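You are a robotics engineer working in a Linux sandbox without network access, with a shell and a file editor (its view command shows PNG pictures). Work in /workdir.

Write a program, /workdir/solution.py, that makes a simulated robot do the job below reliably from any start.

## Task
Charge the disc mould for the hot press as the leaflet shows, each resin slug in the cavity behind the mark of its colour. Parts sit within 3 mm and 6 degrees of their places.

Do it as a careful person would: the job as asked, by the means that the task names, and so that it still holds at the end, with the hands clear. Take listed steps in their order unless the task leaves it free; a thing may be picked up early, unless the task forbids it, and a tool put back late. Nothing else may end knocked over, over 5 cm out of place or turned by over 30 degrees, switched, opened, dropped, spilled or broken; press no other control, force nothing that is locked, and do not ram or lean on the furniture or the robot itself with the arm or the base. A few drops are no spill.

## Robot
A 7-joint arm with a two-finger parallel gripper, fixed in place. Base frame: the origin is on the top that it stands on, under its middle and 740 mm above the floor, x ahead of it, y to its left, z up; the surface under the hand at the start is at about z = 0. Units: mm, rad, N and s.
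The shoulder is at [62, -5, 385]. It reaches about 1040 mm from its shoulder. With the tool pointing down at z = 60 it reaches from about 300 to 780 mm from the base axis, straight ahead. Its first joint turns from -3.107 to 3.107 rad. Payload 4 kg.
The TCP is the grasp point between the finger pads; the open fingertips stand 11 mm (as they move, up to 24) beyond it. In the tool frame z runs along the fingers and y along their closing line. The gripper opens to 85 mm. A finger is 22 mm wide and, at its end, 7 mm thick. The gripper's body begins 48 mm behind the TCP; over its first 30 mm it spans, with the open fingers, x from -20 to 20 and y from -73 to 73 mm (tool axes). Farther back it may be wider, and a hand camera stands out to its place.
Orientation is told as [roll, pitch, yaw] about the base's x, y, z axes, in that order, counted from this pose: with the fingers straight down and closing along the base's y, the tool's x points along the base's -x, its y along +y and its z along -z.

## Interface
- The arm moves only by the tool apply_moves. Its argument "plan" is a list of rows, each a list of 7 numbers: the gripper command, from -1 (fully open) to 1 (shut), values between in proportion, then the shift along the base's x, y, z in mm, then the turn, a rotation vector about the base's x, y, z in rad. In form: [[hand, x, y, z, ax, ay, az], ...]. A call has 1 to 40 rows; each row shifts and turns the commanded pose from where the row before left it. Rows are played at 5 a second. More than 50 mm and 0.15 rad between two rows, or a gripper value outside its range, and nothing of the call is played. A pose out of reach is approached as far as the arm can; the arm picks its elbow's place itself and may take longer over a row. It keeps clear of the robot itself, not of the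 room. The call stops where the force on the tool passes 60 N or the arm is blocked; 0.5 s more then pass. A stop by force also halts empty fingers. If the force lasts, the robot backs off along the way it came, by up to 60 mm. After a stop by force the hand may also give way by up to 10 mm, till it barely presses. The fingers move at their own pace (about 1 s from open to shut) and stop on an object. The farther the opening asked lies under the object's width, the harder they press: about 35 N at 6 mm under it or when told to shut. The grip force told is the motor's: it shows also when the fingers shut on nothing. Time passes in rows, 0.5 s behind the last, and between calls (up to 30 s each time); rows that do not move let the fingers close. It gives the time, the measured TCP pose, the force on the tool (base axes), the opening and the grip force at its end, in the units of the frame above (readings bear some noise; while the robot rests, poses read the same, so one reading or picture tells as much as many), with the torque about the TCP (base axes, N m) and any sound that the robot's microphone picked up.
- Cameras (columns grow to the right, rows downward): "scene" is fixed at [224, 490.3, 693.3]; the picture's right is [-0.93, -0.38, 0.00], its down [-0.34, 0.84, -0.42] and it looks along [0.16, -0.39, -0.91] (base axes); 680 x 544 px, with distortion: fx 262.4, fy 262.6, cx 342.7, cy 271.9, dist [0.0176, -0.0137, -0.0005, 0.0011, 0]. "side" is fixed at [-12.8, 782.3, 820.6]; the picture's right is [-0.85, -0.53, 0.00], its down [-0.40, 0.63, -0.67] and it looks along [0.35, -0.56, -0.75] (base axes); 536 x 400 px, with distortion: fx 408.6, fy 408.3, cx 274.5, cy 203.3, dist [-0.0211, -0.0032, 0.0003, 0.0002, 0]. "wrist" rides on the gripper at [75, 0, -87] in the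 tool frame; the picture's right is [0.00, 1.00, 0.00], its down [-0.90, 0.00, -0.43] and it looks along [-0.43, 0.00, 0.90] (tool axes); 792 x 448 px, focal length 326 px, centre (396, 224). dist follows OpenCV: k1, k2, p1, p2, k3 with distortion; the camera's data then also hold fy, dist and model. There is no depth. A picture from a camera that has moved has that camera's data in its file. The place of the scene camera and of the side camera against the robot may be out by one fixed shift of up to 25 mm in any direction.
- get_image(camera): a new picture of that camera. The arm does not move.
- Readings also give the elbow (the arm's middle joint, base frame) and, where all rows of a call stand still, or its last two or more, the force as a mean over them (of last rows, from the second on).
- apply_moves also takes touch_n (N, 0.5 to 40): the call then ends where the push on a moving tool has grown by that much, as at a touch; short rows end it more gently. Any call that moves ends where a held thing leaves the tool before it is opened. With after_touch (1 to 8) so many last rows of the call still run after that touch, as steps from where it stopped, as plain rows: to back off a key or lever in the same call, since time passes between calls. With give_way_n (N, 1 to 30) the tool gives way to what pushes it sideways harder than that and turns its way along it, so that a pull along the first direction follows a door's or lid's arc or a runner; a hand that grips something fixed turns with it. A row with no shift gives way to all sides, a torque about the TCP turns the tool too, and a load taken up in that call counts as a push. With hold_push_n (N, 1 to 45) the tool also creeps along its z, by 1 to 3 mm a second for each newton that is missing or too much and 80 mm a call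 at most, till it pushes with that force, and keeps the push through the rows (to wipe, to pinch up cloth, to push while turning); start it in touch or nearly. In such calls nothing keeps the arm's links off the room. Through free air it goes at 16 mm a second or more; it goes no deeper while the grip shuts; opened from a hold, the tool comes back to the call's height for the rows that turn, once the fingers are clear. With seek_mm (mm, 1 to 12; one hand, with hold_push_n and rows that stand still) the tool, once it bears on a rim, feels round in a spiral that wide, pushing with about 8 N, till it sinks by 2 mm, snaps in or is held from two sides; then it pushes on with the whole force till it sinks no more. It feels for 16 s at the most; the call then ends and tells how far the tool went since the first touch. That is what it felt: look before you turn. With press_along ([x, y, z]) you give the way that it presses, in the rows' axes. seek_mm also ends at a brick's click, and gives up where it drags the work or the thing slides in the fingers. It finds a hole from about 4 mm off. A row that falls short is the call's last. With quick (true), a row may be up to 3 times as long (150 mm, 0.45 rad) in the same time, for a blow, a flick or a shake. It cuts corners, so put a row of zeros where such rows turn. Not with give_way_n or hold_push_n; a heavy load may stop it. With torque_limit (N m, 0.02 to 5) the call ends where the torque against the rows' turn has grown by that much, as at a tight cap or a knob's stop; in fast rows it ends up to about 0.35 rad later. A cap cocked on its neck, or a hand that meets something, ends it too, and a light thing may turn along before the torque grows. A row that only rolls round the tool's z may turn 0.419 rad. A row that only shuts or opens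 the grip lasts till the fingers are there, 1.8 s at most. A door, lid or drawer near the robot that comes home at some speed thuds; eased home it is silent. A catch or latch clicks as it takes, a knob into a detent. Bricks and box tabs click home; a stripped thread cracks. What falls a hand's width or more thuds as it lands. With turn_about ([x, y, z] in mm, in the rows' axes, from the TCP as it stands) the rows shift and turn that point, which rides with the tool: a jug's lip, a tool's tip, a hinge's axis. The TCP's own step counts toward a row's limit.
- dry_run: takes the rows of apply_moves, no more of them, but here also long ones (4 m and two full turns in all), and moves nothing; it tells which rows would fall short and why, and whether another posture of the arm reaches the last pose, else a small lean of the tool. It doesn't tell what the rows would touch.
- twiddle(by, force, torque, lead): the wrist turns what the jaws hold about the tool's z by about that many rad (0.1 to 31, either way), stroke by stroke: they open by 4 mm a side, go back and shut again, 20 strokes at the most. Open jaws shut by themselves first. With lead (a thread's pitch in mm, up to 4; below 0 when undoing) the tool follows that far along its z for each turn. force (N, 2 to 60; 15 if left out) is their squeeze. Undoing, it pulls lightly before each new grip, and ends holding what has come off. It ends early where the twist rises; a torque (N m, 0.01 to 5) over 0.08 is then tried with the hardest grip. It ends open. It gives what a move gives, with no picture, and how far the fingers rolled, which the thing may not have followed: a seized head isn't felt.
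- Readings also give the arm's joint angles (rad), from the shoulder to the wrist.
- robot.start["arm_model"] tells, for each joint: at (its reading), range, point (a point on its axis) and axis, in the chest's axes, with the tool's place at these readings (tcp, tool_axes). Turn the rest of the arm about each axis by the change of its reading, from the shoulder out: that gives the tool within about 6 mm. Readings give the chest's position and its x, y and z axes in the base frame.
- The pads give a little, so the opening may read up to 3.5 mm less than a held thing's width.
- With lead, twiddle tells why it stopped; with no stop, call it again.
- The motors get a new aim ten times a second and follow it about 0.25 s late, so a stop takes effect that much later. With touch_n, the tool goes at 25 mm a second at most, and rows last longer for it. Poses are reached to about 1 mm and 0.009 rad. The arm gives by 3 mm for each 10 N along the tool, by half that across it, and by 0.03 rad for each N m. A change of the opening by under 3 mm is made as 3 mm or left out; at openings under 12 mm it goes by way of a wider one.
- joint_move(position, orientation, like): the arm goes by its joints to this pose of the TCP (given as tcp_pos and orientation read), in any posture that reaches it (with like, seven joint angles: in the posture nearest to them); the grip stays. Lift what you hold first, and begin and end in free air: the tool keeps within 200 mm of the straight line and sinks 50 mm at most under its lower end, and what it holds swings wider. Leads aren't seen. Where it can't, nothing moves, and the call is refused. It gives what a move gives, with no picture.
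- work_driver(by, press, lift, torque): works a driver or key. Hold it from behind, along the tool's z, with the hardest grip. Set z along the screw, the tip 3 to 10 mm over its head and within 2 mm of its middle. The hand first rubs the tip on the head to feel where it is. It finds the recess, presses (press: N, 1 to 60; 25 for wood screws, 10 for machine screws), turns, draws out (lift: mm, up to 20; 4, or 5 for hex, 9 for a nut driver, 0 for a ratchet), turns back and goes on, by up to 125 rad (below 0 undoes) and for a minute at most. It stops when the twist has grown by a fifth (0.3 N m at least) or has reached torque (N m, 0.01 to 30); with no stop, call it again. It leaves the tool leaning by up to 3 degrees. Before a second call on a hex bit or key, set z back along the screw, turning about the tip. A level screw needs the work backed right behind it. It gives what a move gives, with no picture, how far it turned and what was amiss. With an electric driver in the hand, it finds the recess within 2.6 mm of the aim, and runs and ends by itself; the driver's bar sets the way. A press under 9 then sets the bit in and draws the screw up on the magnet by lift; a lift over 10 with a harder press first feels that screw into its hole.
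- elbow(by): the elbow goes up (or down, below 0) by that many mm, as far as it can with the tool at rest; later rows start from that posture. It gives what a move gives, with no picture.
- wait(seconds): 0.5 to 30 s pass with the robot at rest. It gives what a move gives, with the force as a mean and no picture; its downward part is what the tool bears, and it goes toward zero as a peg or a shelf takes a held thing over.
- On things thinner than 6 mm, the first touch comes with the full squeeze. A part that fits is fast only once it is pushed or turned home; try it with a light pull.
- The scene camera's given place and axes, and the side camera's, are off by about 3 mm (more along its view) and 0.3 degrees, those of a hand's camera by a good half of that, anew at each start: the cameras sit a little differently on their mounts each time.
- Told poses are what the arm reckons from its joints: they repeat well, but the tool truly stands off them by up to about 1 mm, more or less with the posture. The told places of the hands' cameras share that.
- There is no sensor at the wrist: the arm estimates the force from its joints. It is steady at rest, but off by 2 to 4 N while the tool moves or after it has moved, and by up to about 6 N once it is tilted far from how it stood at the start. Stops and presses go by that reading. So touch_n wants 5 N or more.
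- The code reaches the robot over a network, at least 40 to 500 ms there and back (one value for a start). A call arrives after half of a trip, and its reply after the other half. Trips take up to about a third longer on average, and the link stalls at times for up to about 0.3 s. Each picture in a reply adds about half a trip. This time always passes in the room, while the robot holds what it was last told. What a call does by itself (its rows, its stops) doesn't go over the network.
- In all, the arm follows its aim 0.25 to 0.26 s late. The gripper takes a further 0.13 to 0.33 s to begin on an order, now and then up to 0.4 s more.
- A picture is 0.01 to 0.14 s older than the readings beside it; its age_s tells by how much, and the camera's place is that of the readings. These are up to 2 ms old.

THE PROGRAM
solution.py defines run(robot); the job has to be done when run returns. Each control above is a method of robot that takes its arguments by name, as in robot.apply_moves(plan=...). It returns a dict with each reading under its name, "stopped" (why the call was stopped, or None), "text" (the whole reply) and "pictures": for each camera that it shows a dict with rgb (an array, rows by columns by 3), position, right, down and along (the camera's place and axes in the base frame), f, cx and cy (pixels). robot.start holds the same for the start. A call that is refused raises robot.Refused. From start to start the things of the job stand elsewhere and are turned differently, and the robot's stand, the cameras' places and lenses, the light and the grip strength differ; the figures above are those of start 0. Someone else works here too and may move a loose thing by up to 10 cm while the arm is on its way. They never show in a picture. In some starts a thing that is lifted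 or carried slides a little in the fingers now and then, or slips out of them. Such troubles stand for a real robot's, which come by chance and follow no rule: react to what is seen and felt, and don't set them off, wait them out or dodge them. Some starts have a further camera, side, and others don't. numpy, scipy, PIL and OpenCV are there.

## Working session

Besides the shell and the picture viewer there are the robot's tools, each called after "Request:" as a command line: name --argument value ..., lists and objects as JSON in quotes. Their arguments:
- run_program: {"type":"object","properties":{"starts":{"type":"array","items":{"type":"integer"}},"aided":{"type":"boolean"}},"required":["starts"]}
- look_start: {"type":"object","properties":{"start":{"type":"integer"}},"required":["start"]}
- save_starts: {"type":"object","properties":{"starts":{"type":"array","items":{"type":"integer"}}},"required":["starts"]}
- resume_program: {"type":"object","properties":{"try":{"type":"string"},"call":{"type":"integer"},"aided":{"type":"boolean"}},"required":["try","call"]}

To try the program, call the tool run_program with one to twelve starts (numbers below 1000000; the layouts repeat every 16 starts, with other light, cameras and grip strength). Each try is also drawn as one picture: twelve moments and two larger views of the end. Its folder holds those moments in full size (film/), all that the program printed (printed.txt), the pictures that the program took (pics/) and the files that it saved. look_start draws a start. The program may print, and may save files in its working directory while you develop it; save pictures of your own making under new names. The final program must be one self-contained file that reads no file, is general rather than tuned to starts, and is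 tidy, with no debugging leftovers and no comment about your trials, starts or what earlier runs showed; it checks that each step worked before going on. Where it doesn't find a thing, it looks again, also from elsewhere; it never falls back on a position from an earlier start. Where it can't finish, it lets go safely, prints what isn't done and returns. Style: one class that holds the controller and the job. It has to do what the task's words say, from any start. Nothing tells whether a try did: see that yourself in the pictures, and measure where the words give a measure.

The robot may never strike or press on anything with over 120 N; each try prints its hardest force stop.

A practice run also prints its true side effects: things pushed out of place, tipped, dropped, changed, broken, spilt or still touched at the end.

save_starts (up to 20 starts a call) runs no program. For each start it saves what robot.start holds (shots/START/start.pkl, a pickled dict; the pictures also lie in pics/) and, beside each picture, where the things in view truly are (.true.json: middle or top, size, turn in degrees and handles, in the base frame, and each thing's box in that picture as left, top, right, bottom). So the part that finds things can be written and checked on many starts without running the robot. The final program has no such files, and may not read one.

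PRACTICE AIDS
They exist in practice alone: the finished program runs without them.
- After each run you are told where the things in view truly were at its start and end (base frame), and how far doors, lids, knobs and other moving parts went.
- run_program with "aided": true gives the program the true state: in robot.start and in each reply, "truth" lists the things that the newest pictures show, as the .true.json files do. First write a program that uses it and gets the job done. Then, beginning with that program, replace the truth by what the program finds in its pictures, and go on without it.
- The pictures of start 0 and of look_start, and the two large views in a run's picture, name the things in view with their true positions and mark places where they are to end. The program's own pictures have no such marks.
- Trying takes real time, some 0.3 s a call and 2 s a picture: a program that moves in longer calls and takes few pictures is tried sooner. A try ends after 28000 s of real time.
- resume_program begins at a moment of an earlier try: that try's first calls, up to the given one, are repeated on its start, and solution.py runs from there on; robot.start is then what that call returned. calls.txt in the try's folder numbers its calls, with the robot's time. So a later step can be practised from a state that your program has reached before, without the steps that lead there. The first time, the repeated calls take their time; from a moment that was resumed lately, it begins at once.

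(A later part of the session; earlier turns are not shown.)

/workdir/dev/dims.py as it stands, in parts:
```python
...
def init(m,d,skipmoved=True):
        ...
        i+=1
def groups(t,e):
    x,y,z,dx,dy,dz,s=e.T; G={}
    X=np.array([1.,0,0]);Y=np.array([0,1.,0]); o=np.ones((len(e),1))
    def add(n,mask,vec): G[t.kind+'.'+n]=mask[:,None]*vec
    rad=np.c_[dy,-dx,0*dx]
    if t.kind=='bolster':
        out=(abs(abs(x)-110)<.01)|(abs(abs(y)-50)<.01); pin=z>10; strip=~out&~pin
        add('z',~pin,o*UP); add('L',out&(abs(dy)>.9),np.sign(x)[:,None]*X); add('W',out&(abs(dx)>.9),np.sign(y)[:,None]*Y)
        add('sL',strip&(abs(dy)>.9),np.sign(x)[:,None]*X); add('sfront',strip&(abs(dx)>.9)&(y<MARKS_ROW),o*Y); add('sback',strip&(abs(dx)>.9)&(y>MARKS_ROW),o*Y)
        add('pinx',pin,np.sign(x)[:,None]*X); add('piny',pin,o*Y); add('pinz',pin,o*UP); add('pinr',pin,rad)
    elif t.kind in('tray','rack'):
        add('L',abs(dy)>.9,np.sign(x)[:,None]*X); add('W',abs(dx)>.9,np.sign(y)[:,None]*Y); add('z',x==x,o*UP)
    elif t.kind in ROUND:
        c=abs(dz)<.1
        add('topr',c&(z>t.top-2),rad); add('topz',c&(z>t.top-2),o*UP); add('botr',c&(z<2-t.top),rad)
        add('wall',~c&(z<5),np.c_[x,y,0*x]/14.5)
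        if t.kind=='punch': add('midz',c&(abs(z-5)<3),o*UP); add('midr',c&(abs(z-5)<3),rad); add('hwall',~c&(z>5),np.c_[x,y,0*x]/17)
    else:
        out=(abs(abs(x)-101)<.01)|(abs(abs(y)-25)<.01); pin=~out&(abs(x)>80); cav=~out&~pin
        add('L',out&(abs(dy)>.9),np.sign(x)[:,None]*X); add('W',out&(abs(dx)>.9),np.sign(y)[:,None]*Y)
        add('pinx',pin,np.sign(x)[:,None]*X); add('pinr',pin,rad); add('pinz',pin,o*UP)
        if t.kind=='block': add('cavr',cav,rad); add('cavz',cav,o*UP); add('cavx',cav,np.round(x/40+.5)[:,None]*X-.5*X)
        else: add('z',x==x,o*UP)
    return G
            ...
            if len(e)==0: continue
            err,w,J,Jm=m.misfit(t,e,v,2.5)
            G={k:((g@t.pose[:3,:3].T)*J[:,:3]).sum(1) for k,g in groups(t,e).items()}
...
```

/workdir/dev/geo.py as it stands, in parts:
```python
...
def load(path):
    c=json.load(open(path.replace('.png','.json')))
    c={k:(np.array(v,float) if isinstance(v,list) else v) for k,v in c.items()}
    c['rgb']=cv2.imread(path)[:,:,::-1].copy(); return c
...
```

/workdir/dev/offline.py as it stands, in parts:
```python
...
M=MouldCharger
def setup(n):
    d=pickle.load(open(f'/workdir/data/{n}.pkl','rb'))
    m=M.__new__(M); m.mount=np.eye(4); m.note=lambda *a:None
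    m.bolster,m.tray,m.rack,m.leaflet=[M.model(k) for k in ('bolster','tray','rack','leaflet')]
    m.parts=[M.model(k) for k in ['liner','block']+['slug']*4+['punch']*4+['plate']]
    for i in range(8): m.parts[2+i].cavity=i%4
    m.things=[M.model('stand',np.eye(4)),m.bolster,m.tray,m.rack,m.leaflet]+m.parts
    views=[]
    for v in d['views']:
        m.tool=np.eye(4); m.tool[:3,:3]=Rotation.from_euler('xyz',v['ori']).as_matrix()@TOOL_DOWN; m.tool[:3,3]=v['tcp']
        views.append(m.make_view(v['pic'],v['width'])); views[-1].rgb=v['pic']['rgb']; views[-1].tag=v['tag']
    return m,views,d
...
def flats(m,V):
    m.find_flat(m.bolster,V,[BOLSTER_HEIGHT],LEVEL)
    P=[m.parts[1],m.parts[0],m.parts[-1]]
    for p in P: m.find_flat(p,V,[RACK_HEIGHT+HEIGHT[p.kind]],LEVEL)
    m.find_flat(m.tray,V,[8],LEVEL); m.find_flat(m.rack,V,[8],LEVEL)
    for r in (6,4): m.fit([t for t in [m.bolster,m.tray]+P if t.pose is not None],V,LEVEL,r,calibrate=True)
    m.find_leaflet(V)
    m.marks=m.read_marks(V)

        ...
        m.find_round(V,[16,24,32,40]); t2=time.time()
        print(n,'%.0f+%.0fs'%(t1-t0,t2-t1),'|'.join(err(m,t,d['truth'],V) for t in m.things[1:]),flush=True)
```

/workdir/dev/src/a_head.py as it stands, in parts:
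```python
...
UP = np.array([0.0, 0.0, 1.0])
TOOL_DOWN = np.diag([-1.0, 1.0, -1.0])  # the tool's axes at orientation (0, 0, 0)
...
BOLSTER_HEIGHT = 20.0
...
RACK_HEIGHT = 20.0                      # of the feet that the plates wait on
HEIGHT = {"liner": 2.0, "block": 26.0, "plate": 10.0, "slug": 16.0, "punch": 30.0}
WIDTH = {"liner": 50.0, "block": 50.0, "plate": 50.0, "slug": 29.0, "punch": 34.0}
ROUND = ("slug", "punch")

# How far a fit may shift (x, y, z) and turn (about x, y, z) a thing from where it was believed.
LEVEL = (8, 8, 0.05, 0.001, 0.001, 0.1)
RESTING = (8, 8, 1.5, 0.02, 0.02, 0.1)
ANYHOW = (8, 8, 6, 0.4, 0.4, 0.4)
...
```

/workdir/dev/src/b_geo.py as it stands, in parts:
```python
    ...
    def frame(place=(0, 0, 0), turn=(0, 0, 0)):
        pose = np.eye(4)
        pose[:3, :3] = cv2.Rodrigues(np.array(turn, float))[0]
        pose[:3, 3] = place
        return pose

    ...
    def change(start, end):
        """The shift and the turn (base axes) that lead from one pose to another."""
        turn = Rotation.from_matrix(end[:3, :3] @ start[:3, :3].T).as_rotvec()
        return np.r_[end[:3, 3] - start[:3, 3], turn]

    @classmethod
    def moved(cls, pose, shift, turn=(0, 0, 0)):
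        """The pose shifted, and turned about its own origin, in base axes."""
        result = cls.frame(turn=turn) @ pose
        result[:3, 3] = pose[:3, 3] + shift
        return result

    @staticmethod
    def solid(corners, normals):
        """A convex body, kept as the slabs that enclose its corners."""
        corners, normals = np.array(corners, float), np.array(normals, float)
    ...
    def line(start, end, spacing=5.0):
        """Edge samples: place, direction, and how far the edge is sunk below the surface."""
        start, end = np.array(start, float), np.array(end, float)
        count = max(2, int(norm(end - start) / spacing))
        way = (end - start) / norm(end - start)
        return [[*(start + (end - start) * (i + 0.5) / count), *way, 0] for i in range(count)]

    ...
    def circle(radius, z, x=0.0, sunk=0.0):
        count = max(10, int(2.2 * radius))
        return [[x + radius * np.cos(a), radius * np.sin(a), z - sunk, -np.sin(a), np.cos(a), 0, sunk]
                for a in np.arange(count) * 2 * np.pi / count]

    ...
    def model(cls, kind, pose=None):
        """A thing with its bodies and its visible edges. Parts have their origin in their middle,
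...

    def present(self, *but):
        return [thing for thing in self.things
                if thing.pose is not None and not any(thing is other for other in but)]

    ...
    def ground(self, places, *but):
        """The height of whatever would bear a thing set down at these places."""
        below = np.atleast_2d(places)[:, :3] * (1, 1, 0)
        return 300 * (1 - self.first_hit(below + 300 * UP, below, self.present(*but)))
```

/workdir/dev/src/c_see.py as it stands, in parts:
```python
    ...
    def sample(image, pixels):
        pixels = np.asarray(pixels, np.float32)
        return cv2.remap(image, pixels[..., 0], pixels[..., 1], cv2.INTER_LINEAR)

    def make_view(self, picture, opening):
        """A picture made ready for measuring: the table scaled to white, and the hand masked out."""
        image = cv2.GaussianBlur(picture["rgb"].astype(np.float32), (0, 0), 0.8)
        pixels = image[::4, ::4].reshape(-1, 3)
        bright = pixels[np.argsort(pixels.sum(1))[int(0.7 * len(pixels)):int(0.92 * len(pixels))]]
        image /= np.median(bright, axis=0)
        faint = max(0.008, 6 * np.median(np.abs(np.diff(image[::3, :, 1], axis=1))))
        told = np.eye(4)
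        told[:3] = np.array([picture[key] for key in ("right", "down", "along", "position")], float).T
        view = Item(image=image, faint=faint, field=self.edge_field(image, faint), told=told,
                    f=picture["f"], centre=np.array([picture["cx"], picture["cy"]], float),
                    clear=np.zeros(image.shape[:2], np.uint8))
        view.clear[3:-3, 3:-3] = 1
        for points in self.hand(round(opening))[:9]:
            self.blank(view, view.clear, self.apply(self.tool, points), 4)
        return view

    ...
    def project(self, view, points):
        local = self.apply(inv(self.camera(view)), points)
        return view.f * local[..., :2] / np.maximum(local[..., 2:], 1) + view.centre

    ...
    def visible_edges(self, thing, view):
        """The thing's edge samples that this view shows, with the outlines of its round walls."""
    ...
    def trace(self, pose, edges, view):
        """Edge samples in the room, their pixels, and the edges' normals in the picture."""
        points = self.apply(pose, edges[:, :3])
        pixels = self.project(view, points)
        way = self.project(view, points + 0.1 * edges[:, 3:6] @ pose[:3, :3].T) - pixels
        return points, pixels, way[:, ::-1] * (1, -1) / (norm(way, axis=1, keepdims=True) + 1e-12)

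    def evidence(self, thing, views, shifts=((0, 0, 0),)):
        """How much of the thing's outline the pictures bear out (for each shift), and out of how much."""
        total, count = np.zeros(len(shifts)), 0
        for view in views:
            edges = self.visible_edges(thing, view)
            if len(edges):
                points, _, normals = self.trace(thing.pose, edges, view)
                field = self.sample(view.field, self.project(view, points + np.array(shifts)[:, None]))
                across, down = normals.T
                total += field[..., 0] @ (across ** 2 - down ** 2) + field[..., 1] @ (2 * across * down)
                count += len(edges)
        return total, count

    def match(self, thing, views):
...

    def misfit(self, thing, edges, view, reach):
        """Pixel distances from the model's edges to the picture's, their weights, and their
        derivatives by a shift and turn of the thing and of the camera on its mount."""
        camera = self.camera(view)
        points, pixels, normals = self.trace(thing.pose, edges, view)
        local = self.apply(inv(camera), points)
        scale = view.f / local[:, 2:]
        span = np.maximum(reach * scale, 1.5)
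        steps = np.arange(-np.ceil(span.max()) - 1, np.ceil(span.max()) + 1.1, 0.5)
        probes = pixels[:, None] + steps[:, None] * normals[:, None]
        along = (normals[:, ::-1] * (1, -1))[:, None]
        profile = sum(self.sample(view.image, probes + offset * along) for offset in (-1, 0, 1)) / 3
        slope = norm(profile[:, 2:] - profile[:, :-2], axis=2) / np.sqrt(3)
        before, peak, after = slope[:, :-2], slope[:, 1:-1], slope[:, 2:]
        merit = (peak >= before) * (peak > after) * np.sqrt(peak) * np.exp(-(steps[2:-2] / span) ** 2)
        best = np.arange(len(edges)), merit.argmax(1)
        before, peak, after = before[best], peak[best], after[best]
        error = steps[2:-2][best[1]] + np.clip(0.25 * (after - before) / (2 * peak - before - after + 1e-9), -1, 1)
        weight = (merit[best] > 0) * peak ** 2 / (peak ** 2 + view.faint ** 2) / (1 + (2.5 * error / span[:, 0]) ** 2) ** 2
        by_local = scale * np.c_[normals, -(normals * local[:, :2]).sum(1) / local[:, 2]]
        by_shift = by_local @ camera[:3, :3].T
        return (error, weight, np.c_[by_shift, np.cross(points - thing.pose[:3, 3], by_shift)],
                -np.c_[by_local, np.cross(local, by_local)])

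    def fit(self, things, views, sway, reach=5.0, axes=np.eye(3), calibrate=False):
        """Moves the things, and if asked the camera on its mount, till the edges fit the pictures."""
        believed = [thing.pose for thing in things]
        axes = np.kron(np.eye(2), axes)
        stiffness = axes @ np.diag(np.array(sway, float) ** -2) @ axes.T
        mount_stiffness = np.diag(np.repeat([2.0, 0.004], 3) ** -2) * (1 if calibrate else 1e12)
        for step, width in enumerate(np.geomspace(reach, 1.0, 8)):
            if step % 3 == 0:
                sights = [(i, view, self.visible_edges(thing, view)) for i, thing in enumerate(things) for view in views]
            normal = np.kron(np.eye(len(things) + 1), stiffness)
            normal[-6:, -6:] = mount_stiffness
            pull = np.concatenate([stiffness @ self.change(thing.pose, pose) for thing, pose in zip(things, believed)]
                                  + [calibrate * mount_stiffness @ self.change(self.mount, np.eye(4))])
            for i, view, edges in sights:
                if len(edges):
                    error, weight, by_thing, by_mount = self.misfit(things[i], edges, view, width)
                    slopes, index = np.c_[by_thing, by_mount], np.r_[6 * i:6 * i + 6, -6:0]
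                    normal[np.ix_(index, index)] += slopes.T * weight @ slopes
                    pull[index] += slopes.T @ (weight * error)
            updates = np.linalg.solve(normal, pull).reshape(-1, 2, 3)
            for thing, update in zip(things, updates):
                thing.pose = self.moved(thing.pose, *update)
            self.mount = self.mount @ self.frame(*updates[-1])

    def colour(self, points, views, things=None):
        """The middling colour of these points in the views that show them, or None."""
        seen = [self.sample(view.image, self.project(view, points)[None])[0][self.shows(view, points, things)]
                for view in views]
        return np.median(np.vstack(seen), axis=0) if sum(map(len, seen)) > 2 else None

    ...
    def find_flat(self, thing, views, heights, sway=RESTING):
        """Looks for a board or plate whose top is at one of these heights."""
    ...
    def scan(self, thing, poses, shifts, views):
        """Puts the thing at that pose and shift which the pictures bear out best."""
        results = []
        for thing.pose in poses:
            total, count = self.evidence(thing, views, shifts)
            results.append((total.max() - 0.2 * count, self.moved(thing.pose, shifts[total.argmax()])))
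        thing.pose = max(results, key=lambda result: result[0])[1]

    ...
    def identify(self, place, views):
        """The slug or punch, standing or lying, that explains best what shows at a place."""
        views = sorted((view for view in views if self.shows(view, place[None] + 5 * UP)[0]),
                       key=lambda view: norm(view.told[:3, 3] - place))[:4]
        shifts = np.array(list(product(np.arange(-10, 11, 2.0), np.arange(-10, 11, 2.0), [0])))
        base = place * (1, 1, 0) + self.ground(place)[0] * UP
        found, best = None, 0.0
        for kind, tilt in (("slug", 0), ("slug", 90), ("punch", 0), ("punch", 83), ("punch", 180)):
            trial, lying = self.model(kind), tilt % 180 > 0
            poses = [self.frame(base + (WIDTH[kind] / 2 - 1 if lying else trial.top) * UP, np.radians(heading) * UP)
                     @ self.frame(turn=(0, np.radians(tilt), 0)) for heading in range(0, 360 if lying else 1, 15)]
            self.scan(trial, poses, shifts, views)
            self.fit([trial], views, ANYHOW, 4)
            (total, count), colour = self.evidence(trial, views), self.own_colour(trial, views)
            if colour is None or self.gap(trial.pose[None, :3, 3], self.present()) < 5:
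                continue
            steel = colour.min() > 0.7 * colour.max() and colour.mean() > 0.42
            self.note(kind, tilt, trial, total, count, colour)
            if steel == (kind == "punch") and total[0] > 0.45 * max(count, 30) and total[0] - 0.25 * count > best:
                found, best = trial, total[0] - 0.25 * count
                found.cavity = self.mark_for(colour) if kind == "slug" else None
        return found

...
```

View /tmp/a.png

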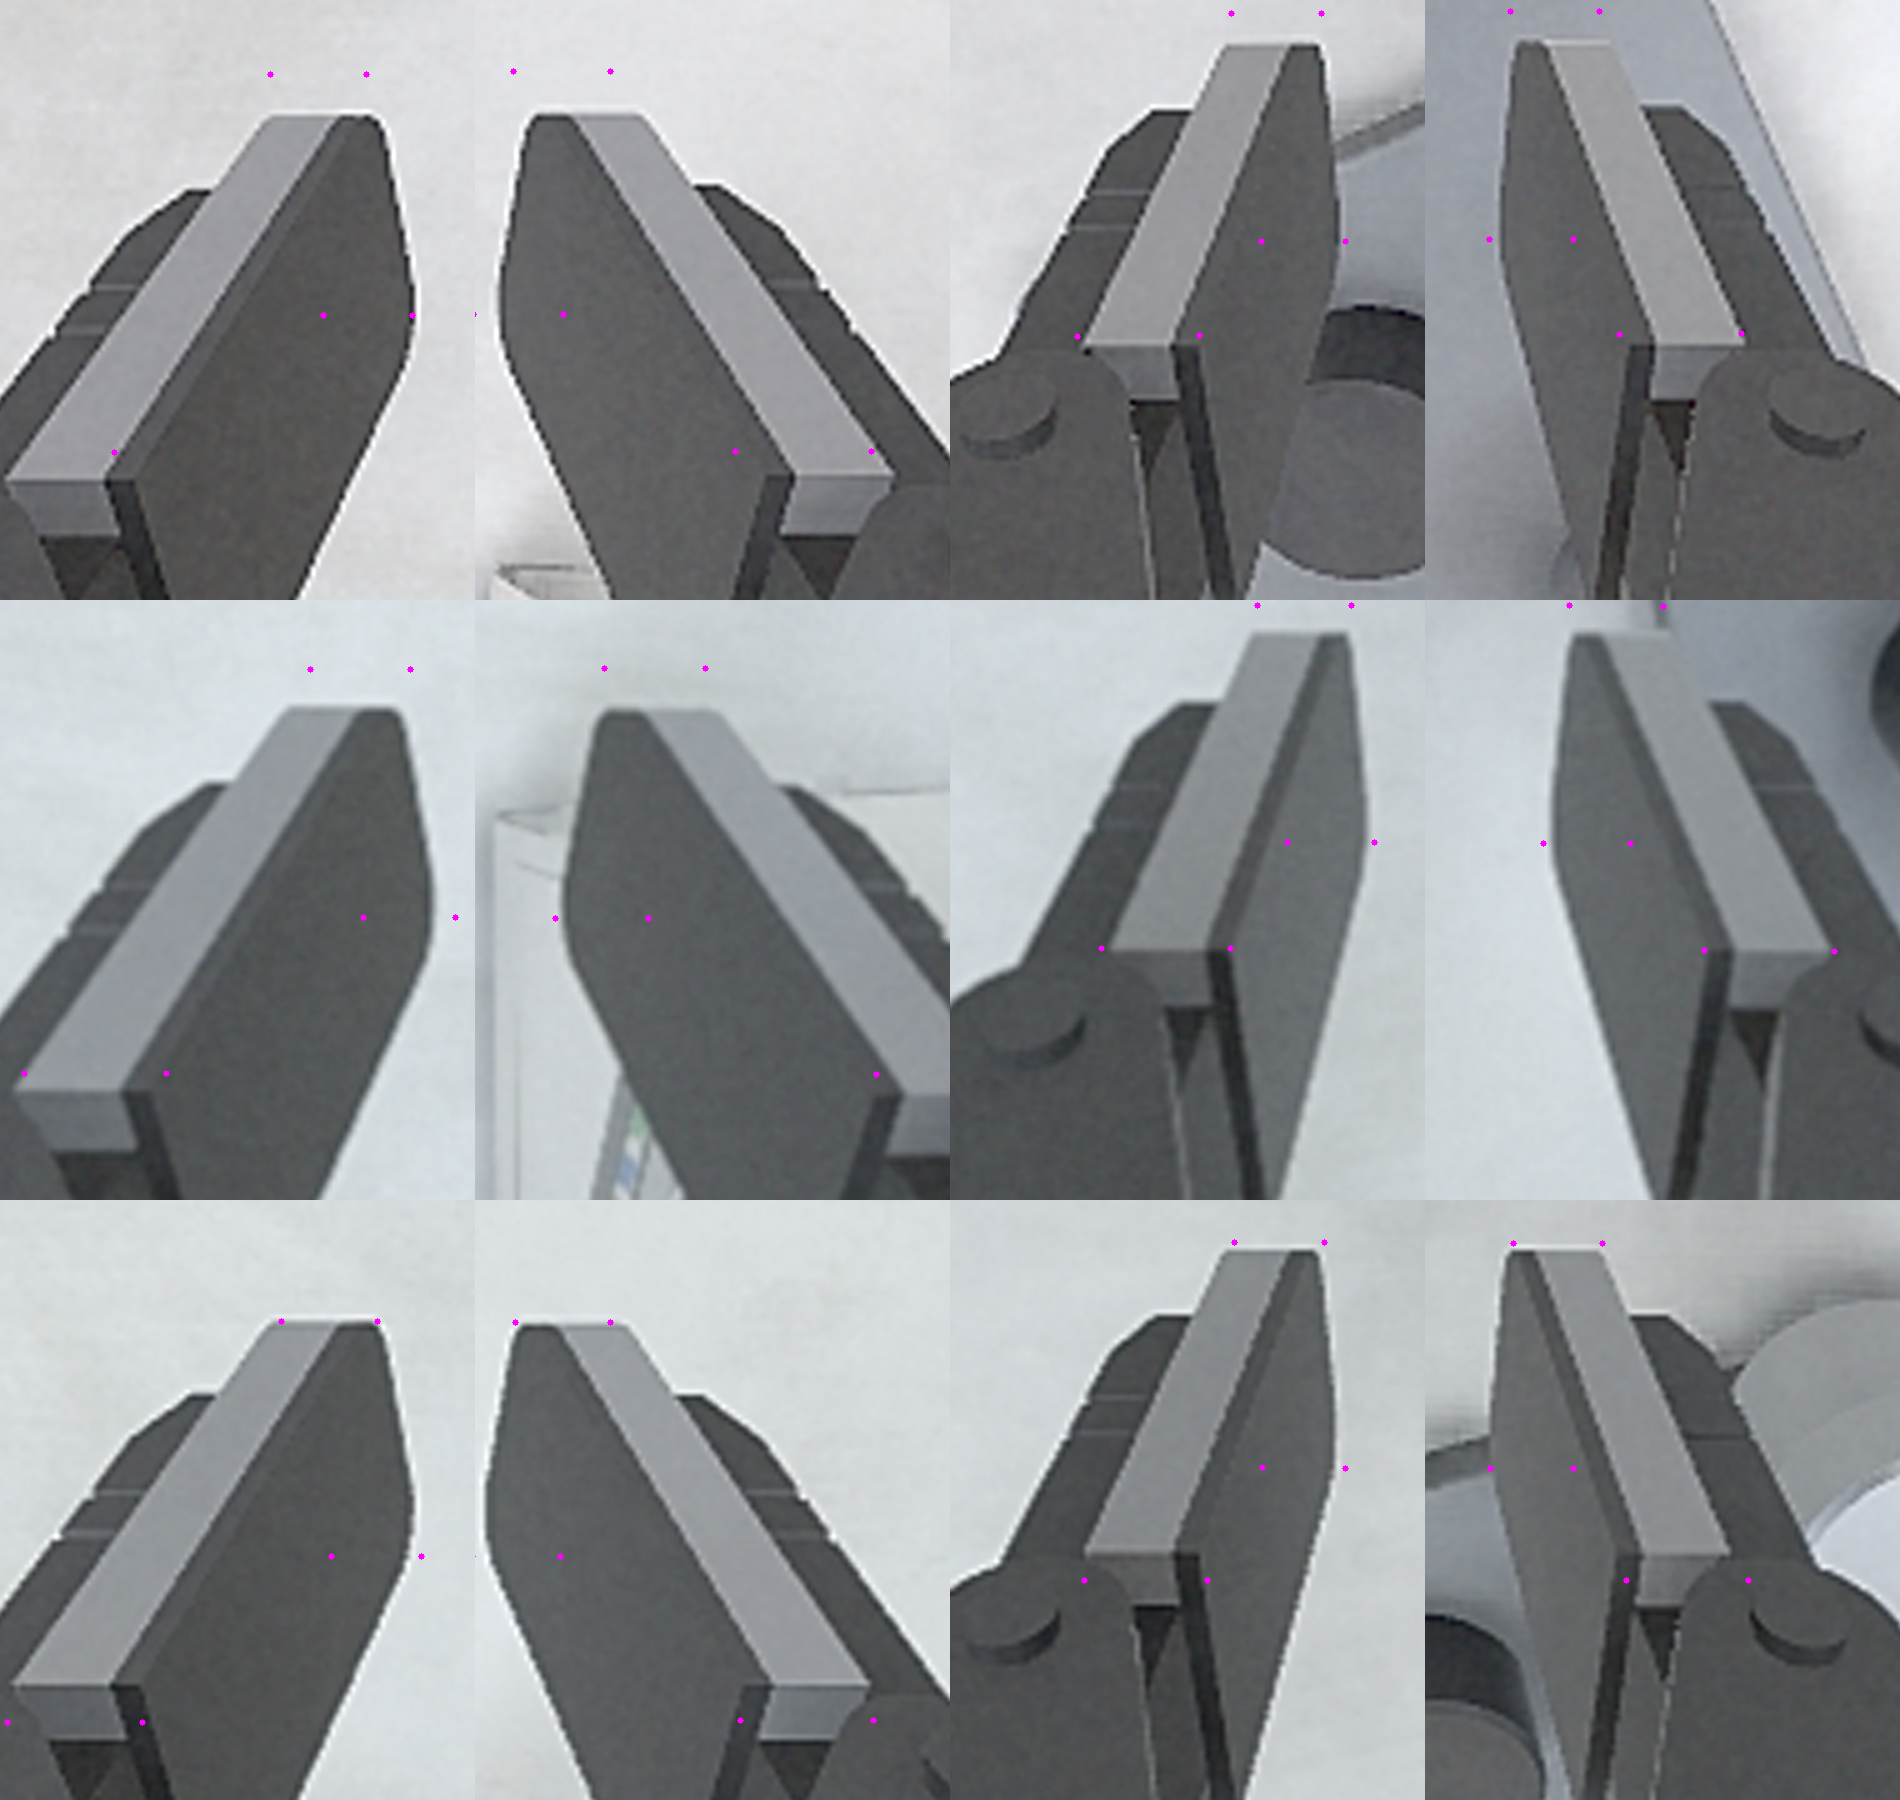

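```bash
cd /workdir; python - <<'E'
p='dev/src/c_see.py'; s=open(p).read()
s=s.replace('''        total, count = np.zeros(len(shifts)), 0
        for view in views:
            edges = self.visible_edges(thing, view)
            if len(edges):
                points, _, normals = self.trace(thing.pose, edges, view)
                field = self.sample(view.field, self.project(view, points + np.array(shifts)[:, None]))
                across, down = normals.T
                total += field[..., 0] @ (across ** 2 - down ** 2) + field[..., 1] @ (2 * across * down)
                count += len(edges)
        return total, count
''','''        total, count = np.zeros(len(shifts)), 0
        for view in views:
            edges = self.visible_edges(thing, view)
            if len(edges):
                total += self.agreement(thing.pose, edges, view, shifts)
                count += len(edges)
        return total, count
''')
s=s.replace('''    def evidence(self''','''    def agreement(self, pose, edges, view, shifts):
        """For each shift, how many of the edge samples fall on a like edge of the picture."""
        points, _, normals = self.trace(pose, edges, view)
        field = self.sample(view.field, self.project(view, points + np.array(shifts)[:, None]))
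        across, down = normals.T
        return field[..., 0] @ (across ** 2 - down ** 2) + field[..., 1] @ (2 * across * down)

    def evidence(self''')
s=s.replace("def misfit(self, thing, edges, view, reach)","def misfit(self, pose, edges, view, reach)").replace("""        points, pixels, normals = self.trace(thing.pose, edges, view)
        local""","""        points, pixels, normals = self.trace(pose, edges, view)
        local""").replace("np.cross(points - thing.pose[:3, 3], by_shift)","np.cross(points - pose[:3, 3], by_shift)").replace("self.misfit(things[i], edges","self.misfit(things[i].pose, edges")
s=s.replace("told=told,\n","told=told, tool=self.tool,\n")
open(p,'w').write(s)
p='dev/offline.py'; s=open(p).read()
s=s.replace("""        m.tool=np.eye(4); m.tool[:3,:3]=Rotation.from_euler('xyz',v['ori']).as_matrix()@TOOL_DOWN; m.tool[:3,3]=v['tcp']
""","""        m.tool=told(v['pic'])@inv(CIT)
""").replace("def setup(n):","""def told(p):
    T=np.eye(4); T[:3]=np.array([p[k] for k in ('right','down','along','position')],float).T; return T
CIT=M.frame((75,0,-87))@M.frame(turn=(0,-np.arcsin(.43),0))@M.frame(turn=(0,0,np.pi/2))
def setup(n):""")
open(p,'w').write(s)
E
sed -i 's/m.misfit(t,e/m.misfit(t.pose,e/' dev/dims.py
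cat > /tmp/t.py <<'E'
import sys; sys.path.insert(0,'/workdir/dev')
from offline import *
print(np.round(CIT,4))
A=[]
for n in range(16):
    s=pickle.load(open(f'/workdir/shots/{n}/start.pkl','rb'))
    T=np.eye(4); T[:3,:3]=Rotation.from_euler('xyz',s['orientation']).as_matrix()@TOOL_DOWN; T[:3,3]=s['tcp_pos']
    C=inv(T)@told(s['pictures']['wrist']); A.append(np.r_[C[:3,3],C[:3,2],s['pictures']['wrist']['f'],s['grip_width']])
print(np.round(np.mean(A,0),4),np.round(np.std(A,0),4))
E
python /tmp/t.py
```

```text
[[  0.      -0.9028  -0.43    75.    ]
 [  1.       0.       0.       0.    ]
 [  0.      -0.43     0.9028 -87.    ]
 [  0.       0.       0.       1.    ]]
[ 7.50406e+01 -1.01500e-01 -8.73811e+01 -4.30500e-01  2.00000e-04
  9.02600e-01  3.25500e+02  8.51812e+01] [0.3405 0.3519 0.1285 0.001  0.0011 0.0005 0.     0.0808]
```

```bash
cd /workdir; cat > /tmp/t.py <<'E'
import sys; sys.path.insert(0,'/workdir/dev')
from offline import *
np.set_printoptions(suppress=True,linewidth=200)
for n in (18,21):
    d=pickle.load(open(f'/workdir/data/{n}.pkl','rb'))
    for v in d['views']:
        T=np.eye(4); T[:3,:3]=Rotation.from_euler('xyz',v['ori']).as_matrix()@TOOL_DOWN; T[:3,3]=v['tcp']
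        T2=told(v['pic'])@inv(CIT)
        print(v['tcp'],v['ori'],np.round(M.change(T,T2)*[1,1,1,1e3,1e3,1e3],1),v['pic']['age_s'])
E
python /tmp/t.py
```

```text
[399.9, 150.0, 340.1] [0.0, 0.002, -3.14] [ 0.4 -0.1  0.3  0.2  0.4  1.3] 0.044
[400.9, -149.6, 309.7] [0.0, 0.002, -3.138] [-0.1 -0.5  0.3  0.2  0.7 -0.3] 0.023
[329.1, -129.9, 309.8] [0.004, -0.002, -1.578] [ 0.2 -0.6  0.4 -0.8  1.2  1.2] 0.032
[329.9, 148.3, 309.8] [-0.002, 0.0, -1.571] [ 0.3 -0.4  0.2 -0.1  0.4  1.3] 0.045
[329.1, 401.4, 309.2] [-0.003, -0.003, -1.571] [ 1.  -1.2  0.8  2.7 -1.   1.3] 0.026
[330.4, 579.9, 290.6] [0.005, 0.295, -1.567] [ 1.2 -1.3  0.3  6.7  5.6  0.2] 0.028
[419.9, 500.8, 299.9] [-0.007, 0.007, 3.142] [ 0.2 -0.5  0.   0.1  0.8  0.1] 0.036
[300.4, 420.5, 310.2] [0.004, -0.007, 1.569] [-0.1 -0.7  0.8 -0.1  0.5  0.5] 0.018
[366.4, 617.6, 128.7] [0.002, 0.066, -2.031] [ 0.5 -0.2  0.3  0.1  1.9 -1. ] 0.033
[368.5, 621.1, 78.5] [-0.007, 0.07, -2.034] [ 0.  -0.5  0.7  0.3  0.6  0.8] 0.047
[482.8, 642.9, 117.6] [0.003, 0.347, -2.151] [ 0.6 -0.8  0.3  0.5 -1.3 -1. ] 0.049
[493.1, 658.1, 71.2] [-0.005, 0.354, -2.155] [ 0.4 -0.7  0.4 -0.8  0.9 -0.8] 0.027
[308.7, 578.4, 126.0] [0.002, 0.003, -1.974] [ 0.3 -0.4  0.8  0.6  1.7  1.1] 0.027
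[309.5, 579.2, 75.8] [0.0, -0.004, -1.983] [ 0.3 -0.6  0.3  0.8 -0.5  1.4] 0.048
[399.9, 150.3, 340.4] [0.002, 0.002, -3.138] [0.2 0.3 0.3 0.5 0.9 0.6] 0.024
[400.2, -149.0, 310.4] [0.0, 0.0, 3.138] [ 0.3  0.7  0.3  1.5 -0.4  0.6] 0.046
[330.1, -130.8, 309.5] [0.0, -0.005, -1.574] [ 0.3  0.6  0.6  1.4 -1.   0.1] 0.045
[330.4, 149.5, 310.6] [-0.002, 0.002, -1.571] [ 0.2  0.1  0.2 -0.3 -0.7  0.7] 0.023
[329.2, 399.9, 309.3] [-0.004, -0.004, -1.571] [ 0.3  0.7  0.7  3.7 -1.9  1.4] 0.031
[330.0, 580.5, 290.0] [0.002, 0.3, -1.569] [-0.1  0.4  0.3  4.2 -1.1  1.6] 0.039
[420.4, 499.4, 300.4] [0.004, 0.007, -3.138] [ 0.   0.8  0.5  1.8  0.8 -0.4] 0.044
[298.8, 420.9, 310.0] [0.003, 0.0, 1.571] [-0.1  0.5  0.3  2.4 -0.9  1.3] 0.029
[423.8, 573.8, 126.3] [-0.002, 0.031, -2.138] [ 0.1  0.2  0.2  0.7 -0.6  0.6] 0.051
[425.0, 573.8, 75.1] [-0.002, 0.031, -2.138] [ 0.1  0.1  0.5  0.3 -1.1  0.3] 0.051
[553.6, 446.6, 124.5] [0.0, 0.007, -2.403] [-0.2  0.5  0.3  0.8  0.1  1.5] 0.052
[552.6, 447.2, 75.6] [-0.002, -0.002, -2.41] [ 0.2  0.5  0.1  1.1 -1.1 -0.4] 0.039
[318.7, 559.8, 125.8] [-0.002, 0.002, -2.004] [ 0.1 -0.2  0.1  0.4 -0.5  1. ] 0.034
[318.1, 558.5, 75.4] [-0.002, 0.002, -2.004] [0.1 0.6 0.6 0.5 0.2 1. ] 0.044
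```

```bash
cd /workdir; sed -i 's/CIT=M.frame((75,0,-87))@M.frame(turn=(0,-np.arcsin(.43),0))/CIT=M.frame((75,0,-87.4))@M.frame(turn=(0,-np.arcsin(.4305),0))/' dev/offline.py
cat > /tmp/t.py <<'E'
import sys; sys.path.insert(0,'/workdir/dev')
from offline import *
exec(open('/workdir/dev/dims.py').read().split('def groups')[0])
np.set_printoptions(suppress=True,linewidth=200,precision=2)
a=42.6;z=10.8
L=[((10,a+1,z-1.5),(10,a+6,z-1.5)),((-6,a,z),(6,a,z)),((-11,a,z-6),(-11,a,z-32)),((11,a+7.5,z-4),(11,a+7.5,z-13)),((11,a+1.3,z-6),(11,a+1.3,z-35)),((11,a+2,z-37.5),(11,a+7,z-37.5))]
E=[np.array(M.line(np.array(p)*(1,s,1),np.array(q)*(1,s,1),2)) for p,q in L for s in(1,-1)]
edges=np.vstack(E); gid=np.concatenate([[i]*len(e) for i,e in enumerate(E)])
res=[]
for n in range(16,32):
    m,views,d=setup(n); init(m,d); V=views[:8]
    sh=np.array(list(product(np.arange(-6,6.1,.75),repeat=3)))
    tot=sum(m.agreement(v.tool,edges,v,sh@v.tool[:3,:3].T) for v in V)
    m.mount[:3,3]=-sh[tot.argmax()]@CIT[:3,:3]; m0=m.mount[:3,3].copy()
    th=[t for t in m.present() if t.kind not in('stand','leaflet')]
    m.fit(th,views,LEVEL,6,calibrate=True);m.fit(th,views,LEVEL,4,calibrate=True)
    er=np.median([m.misfit(v.tool,edges,v,2)[0] for v in V],0)
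    res.append([np.median(er[gid==i]) for i in range(len(E))])
    print(n,m0,'%.2f'%(tot.max()/len(edges)/8),m.change(np.eye(4),m.mount)*[1,1,1,57.3,57.3,57.3],np.array(res[-1]))
print(np.median(res,0))
v=V[5]; K=5; im=cv2.resize(((v.rgb/255.)**.6*255).astype(np.uint8)[:,:,::-1],None,fx=K,fy=K,interpolation=cv2.INTER_CUBIC)
m.mount=m.frame(m0)
for p in m.trace(v.tool,edges,v)[1]: cv2.circle(im,(int((p[0]+.5)*K),int((p[1]+.5)*K)),2,(255,0,255),-1)
cv2.imwrite('/tmp/a.png',np.hstack([im[245*K:400*K,x*K:(x+105)*K] for x in (190,500)]))
E
python /tmp/t.py
```

```text
16 [ 1.5  -0.42 -4.35] 0.72 [ 1.49  0.77 -4.73  0.19  0.21 -0.  ] [-2.8   2.44 -0.8   0.57 -0.22  0.45 -3.18  3.36 -0.19  0.53 -2.94  2.64]
17 [ 0.75  0.32 -0.68] 0.80 [-0.53  0.22 -1.69 -0.19  0.35 -0.12] [-1.61  1.56  0.35  1.56 -0.63 -1.27 -3.23  1.63 -0.47 -1.54 -1.05  1.  ]
18 [ 0.75  2.   -0.71] 0.80 [ 1.25  1.6  -1.74 -0.03 -0.05  0.2 ] [-0.93  0.38 -0.42  0.55  0.42 -0.77 -1.74  1.55  1.23 -1.49 -0.01 -0.17]
19 [-2.25  2.74  2.97] 0.81 [-0.77  3.42  3.18 -0.3  -0.32  0.11] [-4.78  3.78 -2.62 -0.54  0.4   2.36 -3.29  5.65  0.05  3.05 -0.89  3.13]
20 [0.75 0.03 1.68] 0.80 [-0.01 -1.19  0.32 -0.26  0.33  0.11] [ 0.74 -0.86  0.25  1.97  0.83 -3.35 -1.57 -0.54  1.28 -4.    2.05 -2.64]
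21 [-1.5  -0.65  1.35] 0.78 [-1.42 -1.35  0.72 -0.04  0.04  0.16] [ 0.56 -0.87  0.35  0.87  0.7  -2.15 -1.61  0.45  1.38 -2.92  2.11 -3.04]
22 [-1.5   0.68  0.32] 0.77 [ 0.07  0.47 -0.06 -0.04 -0.17  0.25] [-1.57  1.23 -2.12 -1.31  1.99  1.36 -0.94  4.05  2.28  1.43 -0.53  0.5 ]
23 [ 1.5  -0.65  1.35] 0.83 [ 2.11 -0.4   0.51  0.04  0.07 -0.02] [-1.77  1.98 -2.18  0.37  1.89  0.27 -1.18  3.12  2.    0.28 -1.26  1.79]
24 [ 1.5  -0.06 -3.35] 0.78 [ 1.82  0.27 -3.06 -0.12  0.02 -0.22] [-2.91  2.87 -1.41 -0.06  0.58  1.1  -2.68  4.24  0.24  1.62 -2.6   2.58]
25 [1.5  1.35 0.65] 0.80 [ 1.16  0.76  0.35 -0.29  0.04  0.14] [-0.91  0.76 -0.64  0.72  0.59 -0.98 -1.95  1.71  1.16 -1.38 -0.38 -0.45]
26 [0.75 0.35 1.  ] 0.78 [ 1.29  0.59  0.02 -0.09  0.05  0.12] [-3.12  3.28 -1.98  0.67  0.76  0.71 -2.49  3.8   0.65  0.99 -3.72  3.58]
27 [-0.    1.35  0.65] 0.79 [-0.72  1.46 -0.13  0.02  0.21  0.03] [-1.58  1.47 -0.42  0.97 -0.02 -0.52 -2.48  2.08  0.44 -1.06 -1.27  1.07]
28 [ 1.5   0.97 -2.03] 0.83 [-0.17 -0.88 -2.27 -0.38  0.43 -0.19] [ 2.38 -2.4   2.36  0.98 -0.3  -3.25 -1.3  -0.89  0.51 -4.36  4.99 -5.06]
29 [ 2.25 -0.35 -1.  ] 0.78 [ 2.52  0.13 -1.26  0.04 -0.05 -0.04] [-1.86  1.63 -0.31  0.35 -0.14  0.09 -2.77  2.78  0.25 -0.21 -1.3   0.83]
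30 [-0.75 -2.    0.71] 0.84 [-1.94 -1.72  0.1  -0.06  0.17  0.05] [-2.07  1.77  1.09  2.68 -1.92 -2.22 -4.31  0.77 -1.74 -2.77 -0.88  1.55]
31 [ 1.5  -1.94  4.06] 0.84 [ 1.07 -2.54  3.89 -0.24  0.01 -0.13] [-0.5   0.99  0.01  0.57  0.32 -0.72 -2.08  1.81  0.97 -1.48  0.5  -0.27]
[-1.59  1.52 -0.42  0.62  0.41 -0.62 -2.28  1.95  0.58 -1.22 -0.88  0.91]
```

View /tmp/a.png

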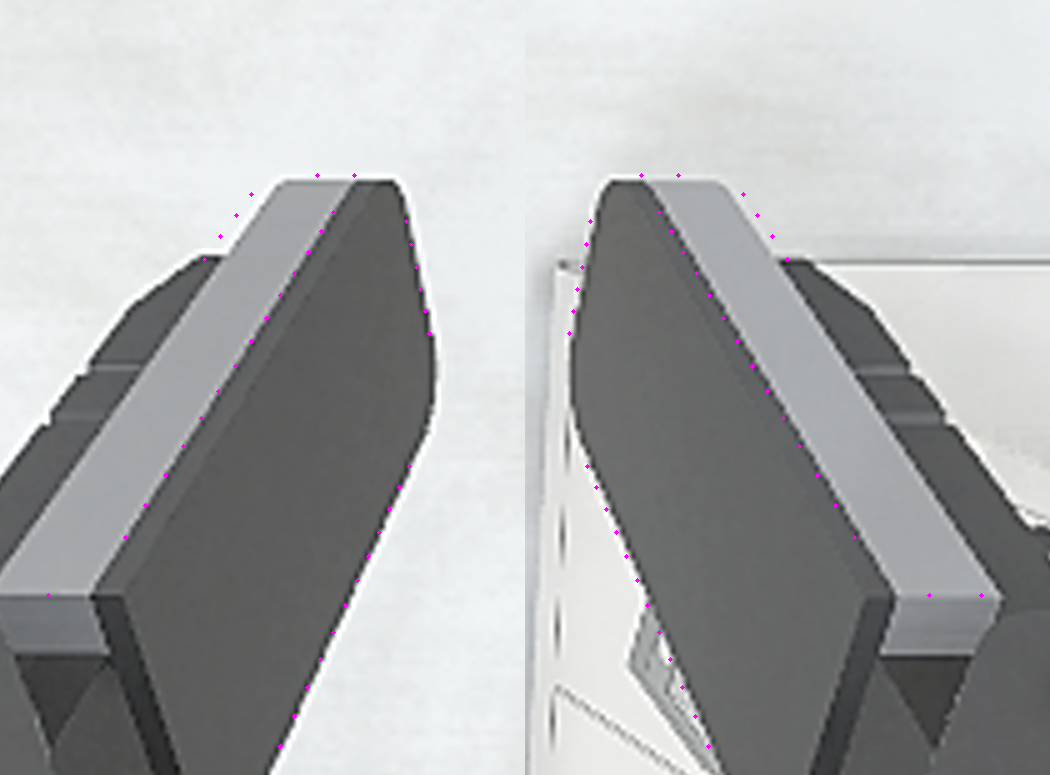

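```bash
cd /workdir; python - <<'E'
p='dev/src/c_see.py'; s=open(p).read()
s=s.replace('''            for i, view, edges in sights:
                if len(edges):''','''            for view in views if calibrate else ():
                error, weight, _, by_mount = self.misfit(view.tool, self.pad_edges(), view, width)
                normal[-6:, -6:] += by_mount.T * weight @ by_mount / len(views)
                pull[-6:] += by_mount.T @ (weight * error) / len(views)
            for i, view, edges in sights:
                if len(edges):''')
s=s.replace('''    def colour(self, points''','''    def find_pads(self, view):
        """A first correction of the camera's place on its mount, from where the open fingers show."""
        shifts = np.array(list(product(np.arange(-7.5, 7.6, 0.75), repeat=3))) @ view.tool[:3, :3].T
        best = shifts[self.agreement(view.tool, self.pad_edges(), view, shifts).argmax()]
        self.mount = self.frame(-best @ view.told[:3, :3])

    def colour(self, points''')
s=s.replace("faint = max(0.008, 6 * np.median","faint = max(0.008, 3.5 * np.median")
s=s.replace('''(("slug", 0), ("slug", 90), ("punch", 0), ("punch", 83), ("punch", 180)):
            trial, lying = self.model(kind), tilt % 180 > 0
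            poses = [self.frame(base + (WIDTH[kind] / 2 - 1 if lying else trial.top) * UP, np.radians(heading) * UP)
                     @ self.frame(turn=(0, np.radians(tilt), 0)) for heading in range(0, 360 if lying else 1, 15)]
            self.scan(trial, poses, shifts, views)
''','''ATTITUDES:
            trial = self.model(kind)
            poses = [self.frame(base + height * UP, np.radians(heading) * UP) @ self.frame(turn=(0, np.radians(tilt), 0))
                     for heading in range(0, 360, step)]
            self.scan(trial, poses, shifts, views)
''').replace("for kind, tilt in ATT","for kind, tilt, height, step in ATT")
s=s.replace("base = place * (1, 1, 0) + self.ground(place)[0] * UP","base = place * (1, 1, 0) + np.mean(self.ground(np.array(self.circle(9, 0))[:, :3] + place)) * UP")
open(p,'w').write(s)
p='dev/src/b_geo.py'; s=open(p).read()
s=s.replace('''    def present(self''','''    @classmethod
    @lru_cache(maxsize=None)
    def pad_edges(cls):
        """The edges of the fully open finger pads that the wrist camera sees, in the tool's axes."""
        ends = [((9.3, 44.3, 9.3), (9.3, 48.3, 9.3)), ((-6, 42.6, 10.8), (6, 42.6, 10.8)),
                ((-10.7, 42.6, 5), (-10.7, 42.6, -21)), ((11, 49.4, 7), (11, 49.4, -1)),
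                ((11, 44.15, 5), (11, 44.15, -24)), ((11, 45, -27.1), (11, 49, -27.1))]
        return np.vstack([cls.line(*np.multiply(pair, (1, side, 1)), 1.5) for pair in ends for side in (-1, 1)])

    def present(self''')
open(p,'w').write(s)
p='dev/src/a_head.py'; s=open(p).read()
s=s.replace('''ROUND = ("slug", "punch")
''','''ROUND = ("slug", "punch")
# The ways a round part can rest: kind, tilt, height of its middle, step between headings to try (degrees).
ATTITUDES = (("slug", 0, 8, 360), ("slug", 25, 10, 45), ("slug", 90, 14.5, 15), ("punch", 0, 15, 360),
             ("punch", 20, 16, 45), ("punch", 83, 16, 15), ("punch", 180, 15, 360))
''')
open(p,'w').write(s)
p='dev/offline.py'; s=open(p).read()
s=s.replace("""        views.append(m.make_view""","""        if not views: m.find_pads(m.make_view(v['pic'],v['width']))
        views.append(m.make_view""")
s=s.replace("""    m.find_flat(m.bolster,V,[BOLSTER_HEIGHT],LEVEL)
    P=[m.parts[1],m.parts[0],m.parts[-1]]
    for p in P: m.find_flat(p,V,[RACK_HEIGHT+HEIGHT[p.kind]],LEVEL)
    m.find_flat(m.tray,V,[8],LEVEL); m.find_flat(m.rack,V,[8],LEVEL)
    for r in (6,4): m.fit([t for t in [m.bolster,m.tray]+P if t.pose is not None],V,LEVEL,r,calibrate=True)
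""","""    done=[]
    for t,h in ((m.parts[1],46),(m.parts[-1],30),(m.parts[0],22),(m.bolster,20),(m.tray,8)):
        m.find_flat(t,V,[h],LEVEL)
        if t.pose is not None: done.append(t); m.fit(done,V,LEVEL,5,calibrate=True)
    m.find_flat(m.rack,V,[8],LEVEL)
""").replace("'%.0f+%.0fs'%(t1-t0,t2-t1),","'%.0f+%.0fs'%(t1-t0,t2-t1),")
open(p,'w').write(s)
E
export OMP_NUM_THREADS=1 OPENBLAS_NUM_THREADS=1; (python dev/offline.py 16 17 18 19 20 21 22 23 > /tmp/o1 2>&1 & python dev/offline.py 24 25 26 27 28 29 30 31 > /tmp/o2 2>&1; wait); cat /tmp/o1 /tmp/o2
```

```text
16 18+5s bol 0.2 q0.81|tra 0.2 q0.90|rac 0.5 q0.86|lea 3.5 q0.54|lin 0.1 q0.92|blo 0.8 q0.95|yel0 1.1 t4/0 q0.92|bla1 1.1 q0.86|gre2 1.6 q0.78|blu3 0.8 q0.88|pun 0.2 q0.71|pun 0.3 q0.75|pun 0.2 q0.76|pun 0.9 t85/83 q0.53|pla 0.6 q0.92
17 20+5s bol 1.2 q0.84|tra 1.4 q0.90|rac 0.8 q0.84|lea 1.8 q0.57|lin 0.7 q0.91|blo 0.9 q0.96|yel0 1.9 t4/0 q0.93|bla1 1.9 q0.86|gre2 1.4 q0.83|blu3 1.7 q0.89|pun 1.4 q0.77|pun 1.5 q0.76|pun 1.9 q0.67|pun 1.7 t84/83 q0.56|pla 0.9 q0.94
18 19+4s bol 0.2 q0.88|tra 0.6 q0.92|rac 0.8 q0.87|lea 3.2 q0.60|lin 0.7 q0.94|blo 0.8 q0.97|yel0 0.8 q0.94|bla1 1.3 q0.89|gre2 0.7 q0.85|blu3 0.9 q0.90|pun 0.8 q0.79|pun 0.6 q0.78|pun 0.9 q0.70|pun 1.2 t18/20 q0.63|pla 0.7 q0.94
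19 18+4s bol 1.2 q0.82|tra 1.1 q0.92|rac 1.4 q0.92|lea 1.1 q0.70|lin 1.8 q0.93|blo 1.8 q0.97|yel0 1.6 t6/0 q0.93|bla1 1.1 q0.87|gre2 1.2 q0.85|blu3 1.2 q0.88|pun 1.3 q0.79|pun 3.9 t17/0 q0.69|pun 0.8 q0.57|pun 1.5 q0.74|pla 2.0 q0.94
20 17+5s bol 0.9 q0.78|tra 1.4 q0.88|rac 0.3 q0.86|lea 3.0 q0.52|lin 0.6 q0.92|blo 0.6 q0.96|yel0 1.5 t4/0 q0.92|bla1 2.5 q0.84|gre2 1.8 t4/0 q0.79|blu3 1.6 q0.89|pun 0.9 q0.78|pun 1.1 q0.79|pun 3.2 q0.68|pun 1.8 t18/21 q0.64|pla 0.7 q0.94
21 20+5s bol 1.0 q0.82|tra 1.5 q0.92|rac 1.0 q0.87|lea 2.6 q0.69|lin 1.5 q0.92|blo 0.8 q0.96|yel0 1.0 q0.93|bla1 1.3 t4/0 q0.87|gre2 1.5 t5/0 q0.81|blu3 1.5 q0.90|pun 1.2 q0.76|pun 1.2 q0.74|pun 2.0 q0.71|pun 1.9 t83/83 q0.46|pla 1.0 q0.94
22 18+5s bol 0.7 q0.85|tra 0.9 q0.91|rac 1.7 q0.84|lea 3.8 q0.56|lin 0.6 q0.91|blo 0.6 q0.97|yel0 1.0 q0.93|bla1 1.2 q0.82|gre2 1.0 q0.83|blu3 1.3 q0.89|pun 0.8 q0.77|pun 0.9 q0.77|pun 0.8 q0.69|pun 1.6 q0.62|pla 0.2 q0.93
23 18+5s bol 0.5 q0.83|tra 0.2 q0.91|rac 0.3 q0.89|lea 4.6 q0.61|lin 0.8 q0.93|blo 0.7 q0.97|yel0 1.4 t4/0 q0.93|bla1 1.0 q0.84|gre2 1.2 q0.85|blu3 1.2 q0.90|pun 0.5 q0.80|pun 0.6 q0.78|pun 1.6 t7/0 q0.55|pun 2.8 q0.68|pla 0.7 q0.95
24 18+5s bol 0.7 q0.79|tra 1.0 q0.82|rac 0.4 q0.83|lea 1.8 q0.52|lin 1.5 q0.88|blo 1.1 q0.94|yel0 1.7 t4/0 q0.92|bla1 1.4 t5/0 q0.87|gre2 1.2 q0.79|blu3 1.6 q0.86|pun 1.9 q0.78|pun 3.2 t8/0 q0.77|pun 1.3 t179/0 q0.53|pun 2.3 q0.59|pla 1.6 q0.91
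25 20+5s bol 1.3 q0.88|tra 1.1 q0.91|rac 1.8 q0.93|lea 4.2 q0.66|lin 1.1 q0.96|blo 0.9 q0.97|yel0 1.2 q0.93|bla1 0.9 t28/30 q0.85|gre2 1.0 q0.86|blu3 0.8 q0.92|pun 0.5 q0.80|pun 0.7 q0.76|pun 0.9 q0.81|pun 1.7 q0.74|pla 0.9 q0.96
26 19+5s bol 0.9 q0.82|tra 0.5 q0.86|rac 0.4 q0.88|lea 4.5 q0.62|lin 0.6 q0.92|blo 0.1 q0.96|yel0 1.1 q0.92|bla1 1.1 t25/26 q0.79|gre2 0.5 q0.82|blu3 0.8 q0.89|pun 0.7 q0.77|pun 0.9 q0.74|pun 0.8 q0.69|pun 1.9 t176/0 q0.54|pla 0.3 q0.93
27 18+4s bol 0.9 q0.83|tra 0.8 q0.87|rac 1.0 q0.89|lea 1.8 q0.67|lin 0.9 q0.93|blo 1.0 q0.97|yel0 1.0 q0.92|bla1 1.0 q0.84|gre2 1.2 q0.81|blu3 0.9 q0.89|pun 1.0 q0.72|pun 0.9 q0.69|pun 3.1 t9/0 q0.61|pun 1.2 q0.68|pla 0.9 q0.94
28 17+5s bol 2.7 q0.89|tra 2.4 q0.93|rac 3.9 q0.90|lea 3.0 q0.65|lin 2.9 q0.93|blo 1.9 q0.98|yel0 2.8 t4/0 q0.90|bla1 4.3 t6/0 q0.88|gre2 1.8 q0.83|blu3 4.0 q0.90|pun 2.8 q0.80|pun 3.9 q0.71|pun 2.2 q0.65|pun 2.9 q0.68|pla 2.4 q0.95
29 20+5s bol 0.7 q0.86|tra 0.6 q0.93|rac 1.5 q0.90|lea 1.2 q0.66|lin 1.0 q0.94|blo 1.0 q0.96|yel0 0.7 q0.93|bla1 0.4 q0.87|gre2 2.0 t4/0 q0.81|blu3 0.5 q0.90|pun 0.6 q0.79|pun 0.6 q0.77|pun 1.1 t17/19 q0.58|pun 2.1 q0.64|pla 1.2 q0.94
30 18+5s bol 1.3 q0.87|tra 1.2 q0.92|rac 1.3 q0.90|lea 2.1 q0.70|lin 1.2 q0.94|blo 1.3 q0.97|yel0 1.3 q0.94|bla1 1.6 q0.89|gre2 1.4 q0.86|blu3 1.3 q0.91|pun 0.9 q0.78|pun 0.8 q0.77|pun 1.1 q0.76|pun 2.0 q0.61|pla 1.5 q0.95
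31 18+5s bol 1.9 q0.91|tra 1.7 q0.96|rac 2.3 q0.90|lea 4.1 q0.67|lin 2.4 q0.94|blo 2.0 q0.97|yel0 1.8 q0.95|bla1 2.0 q0.90|gre2 2.4 q0.88|blu3 1.8 q0.92|pun 2.0 q0.80|pun 1.9 q0.81|pun 1.8 q0.77|pun 3.7 t173/0 q0.58|pla 1.9 q0.95
```

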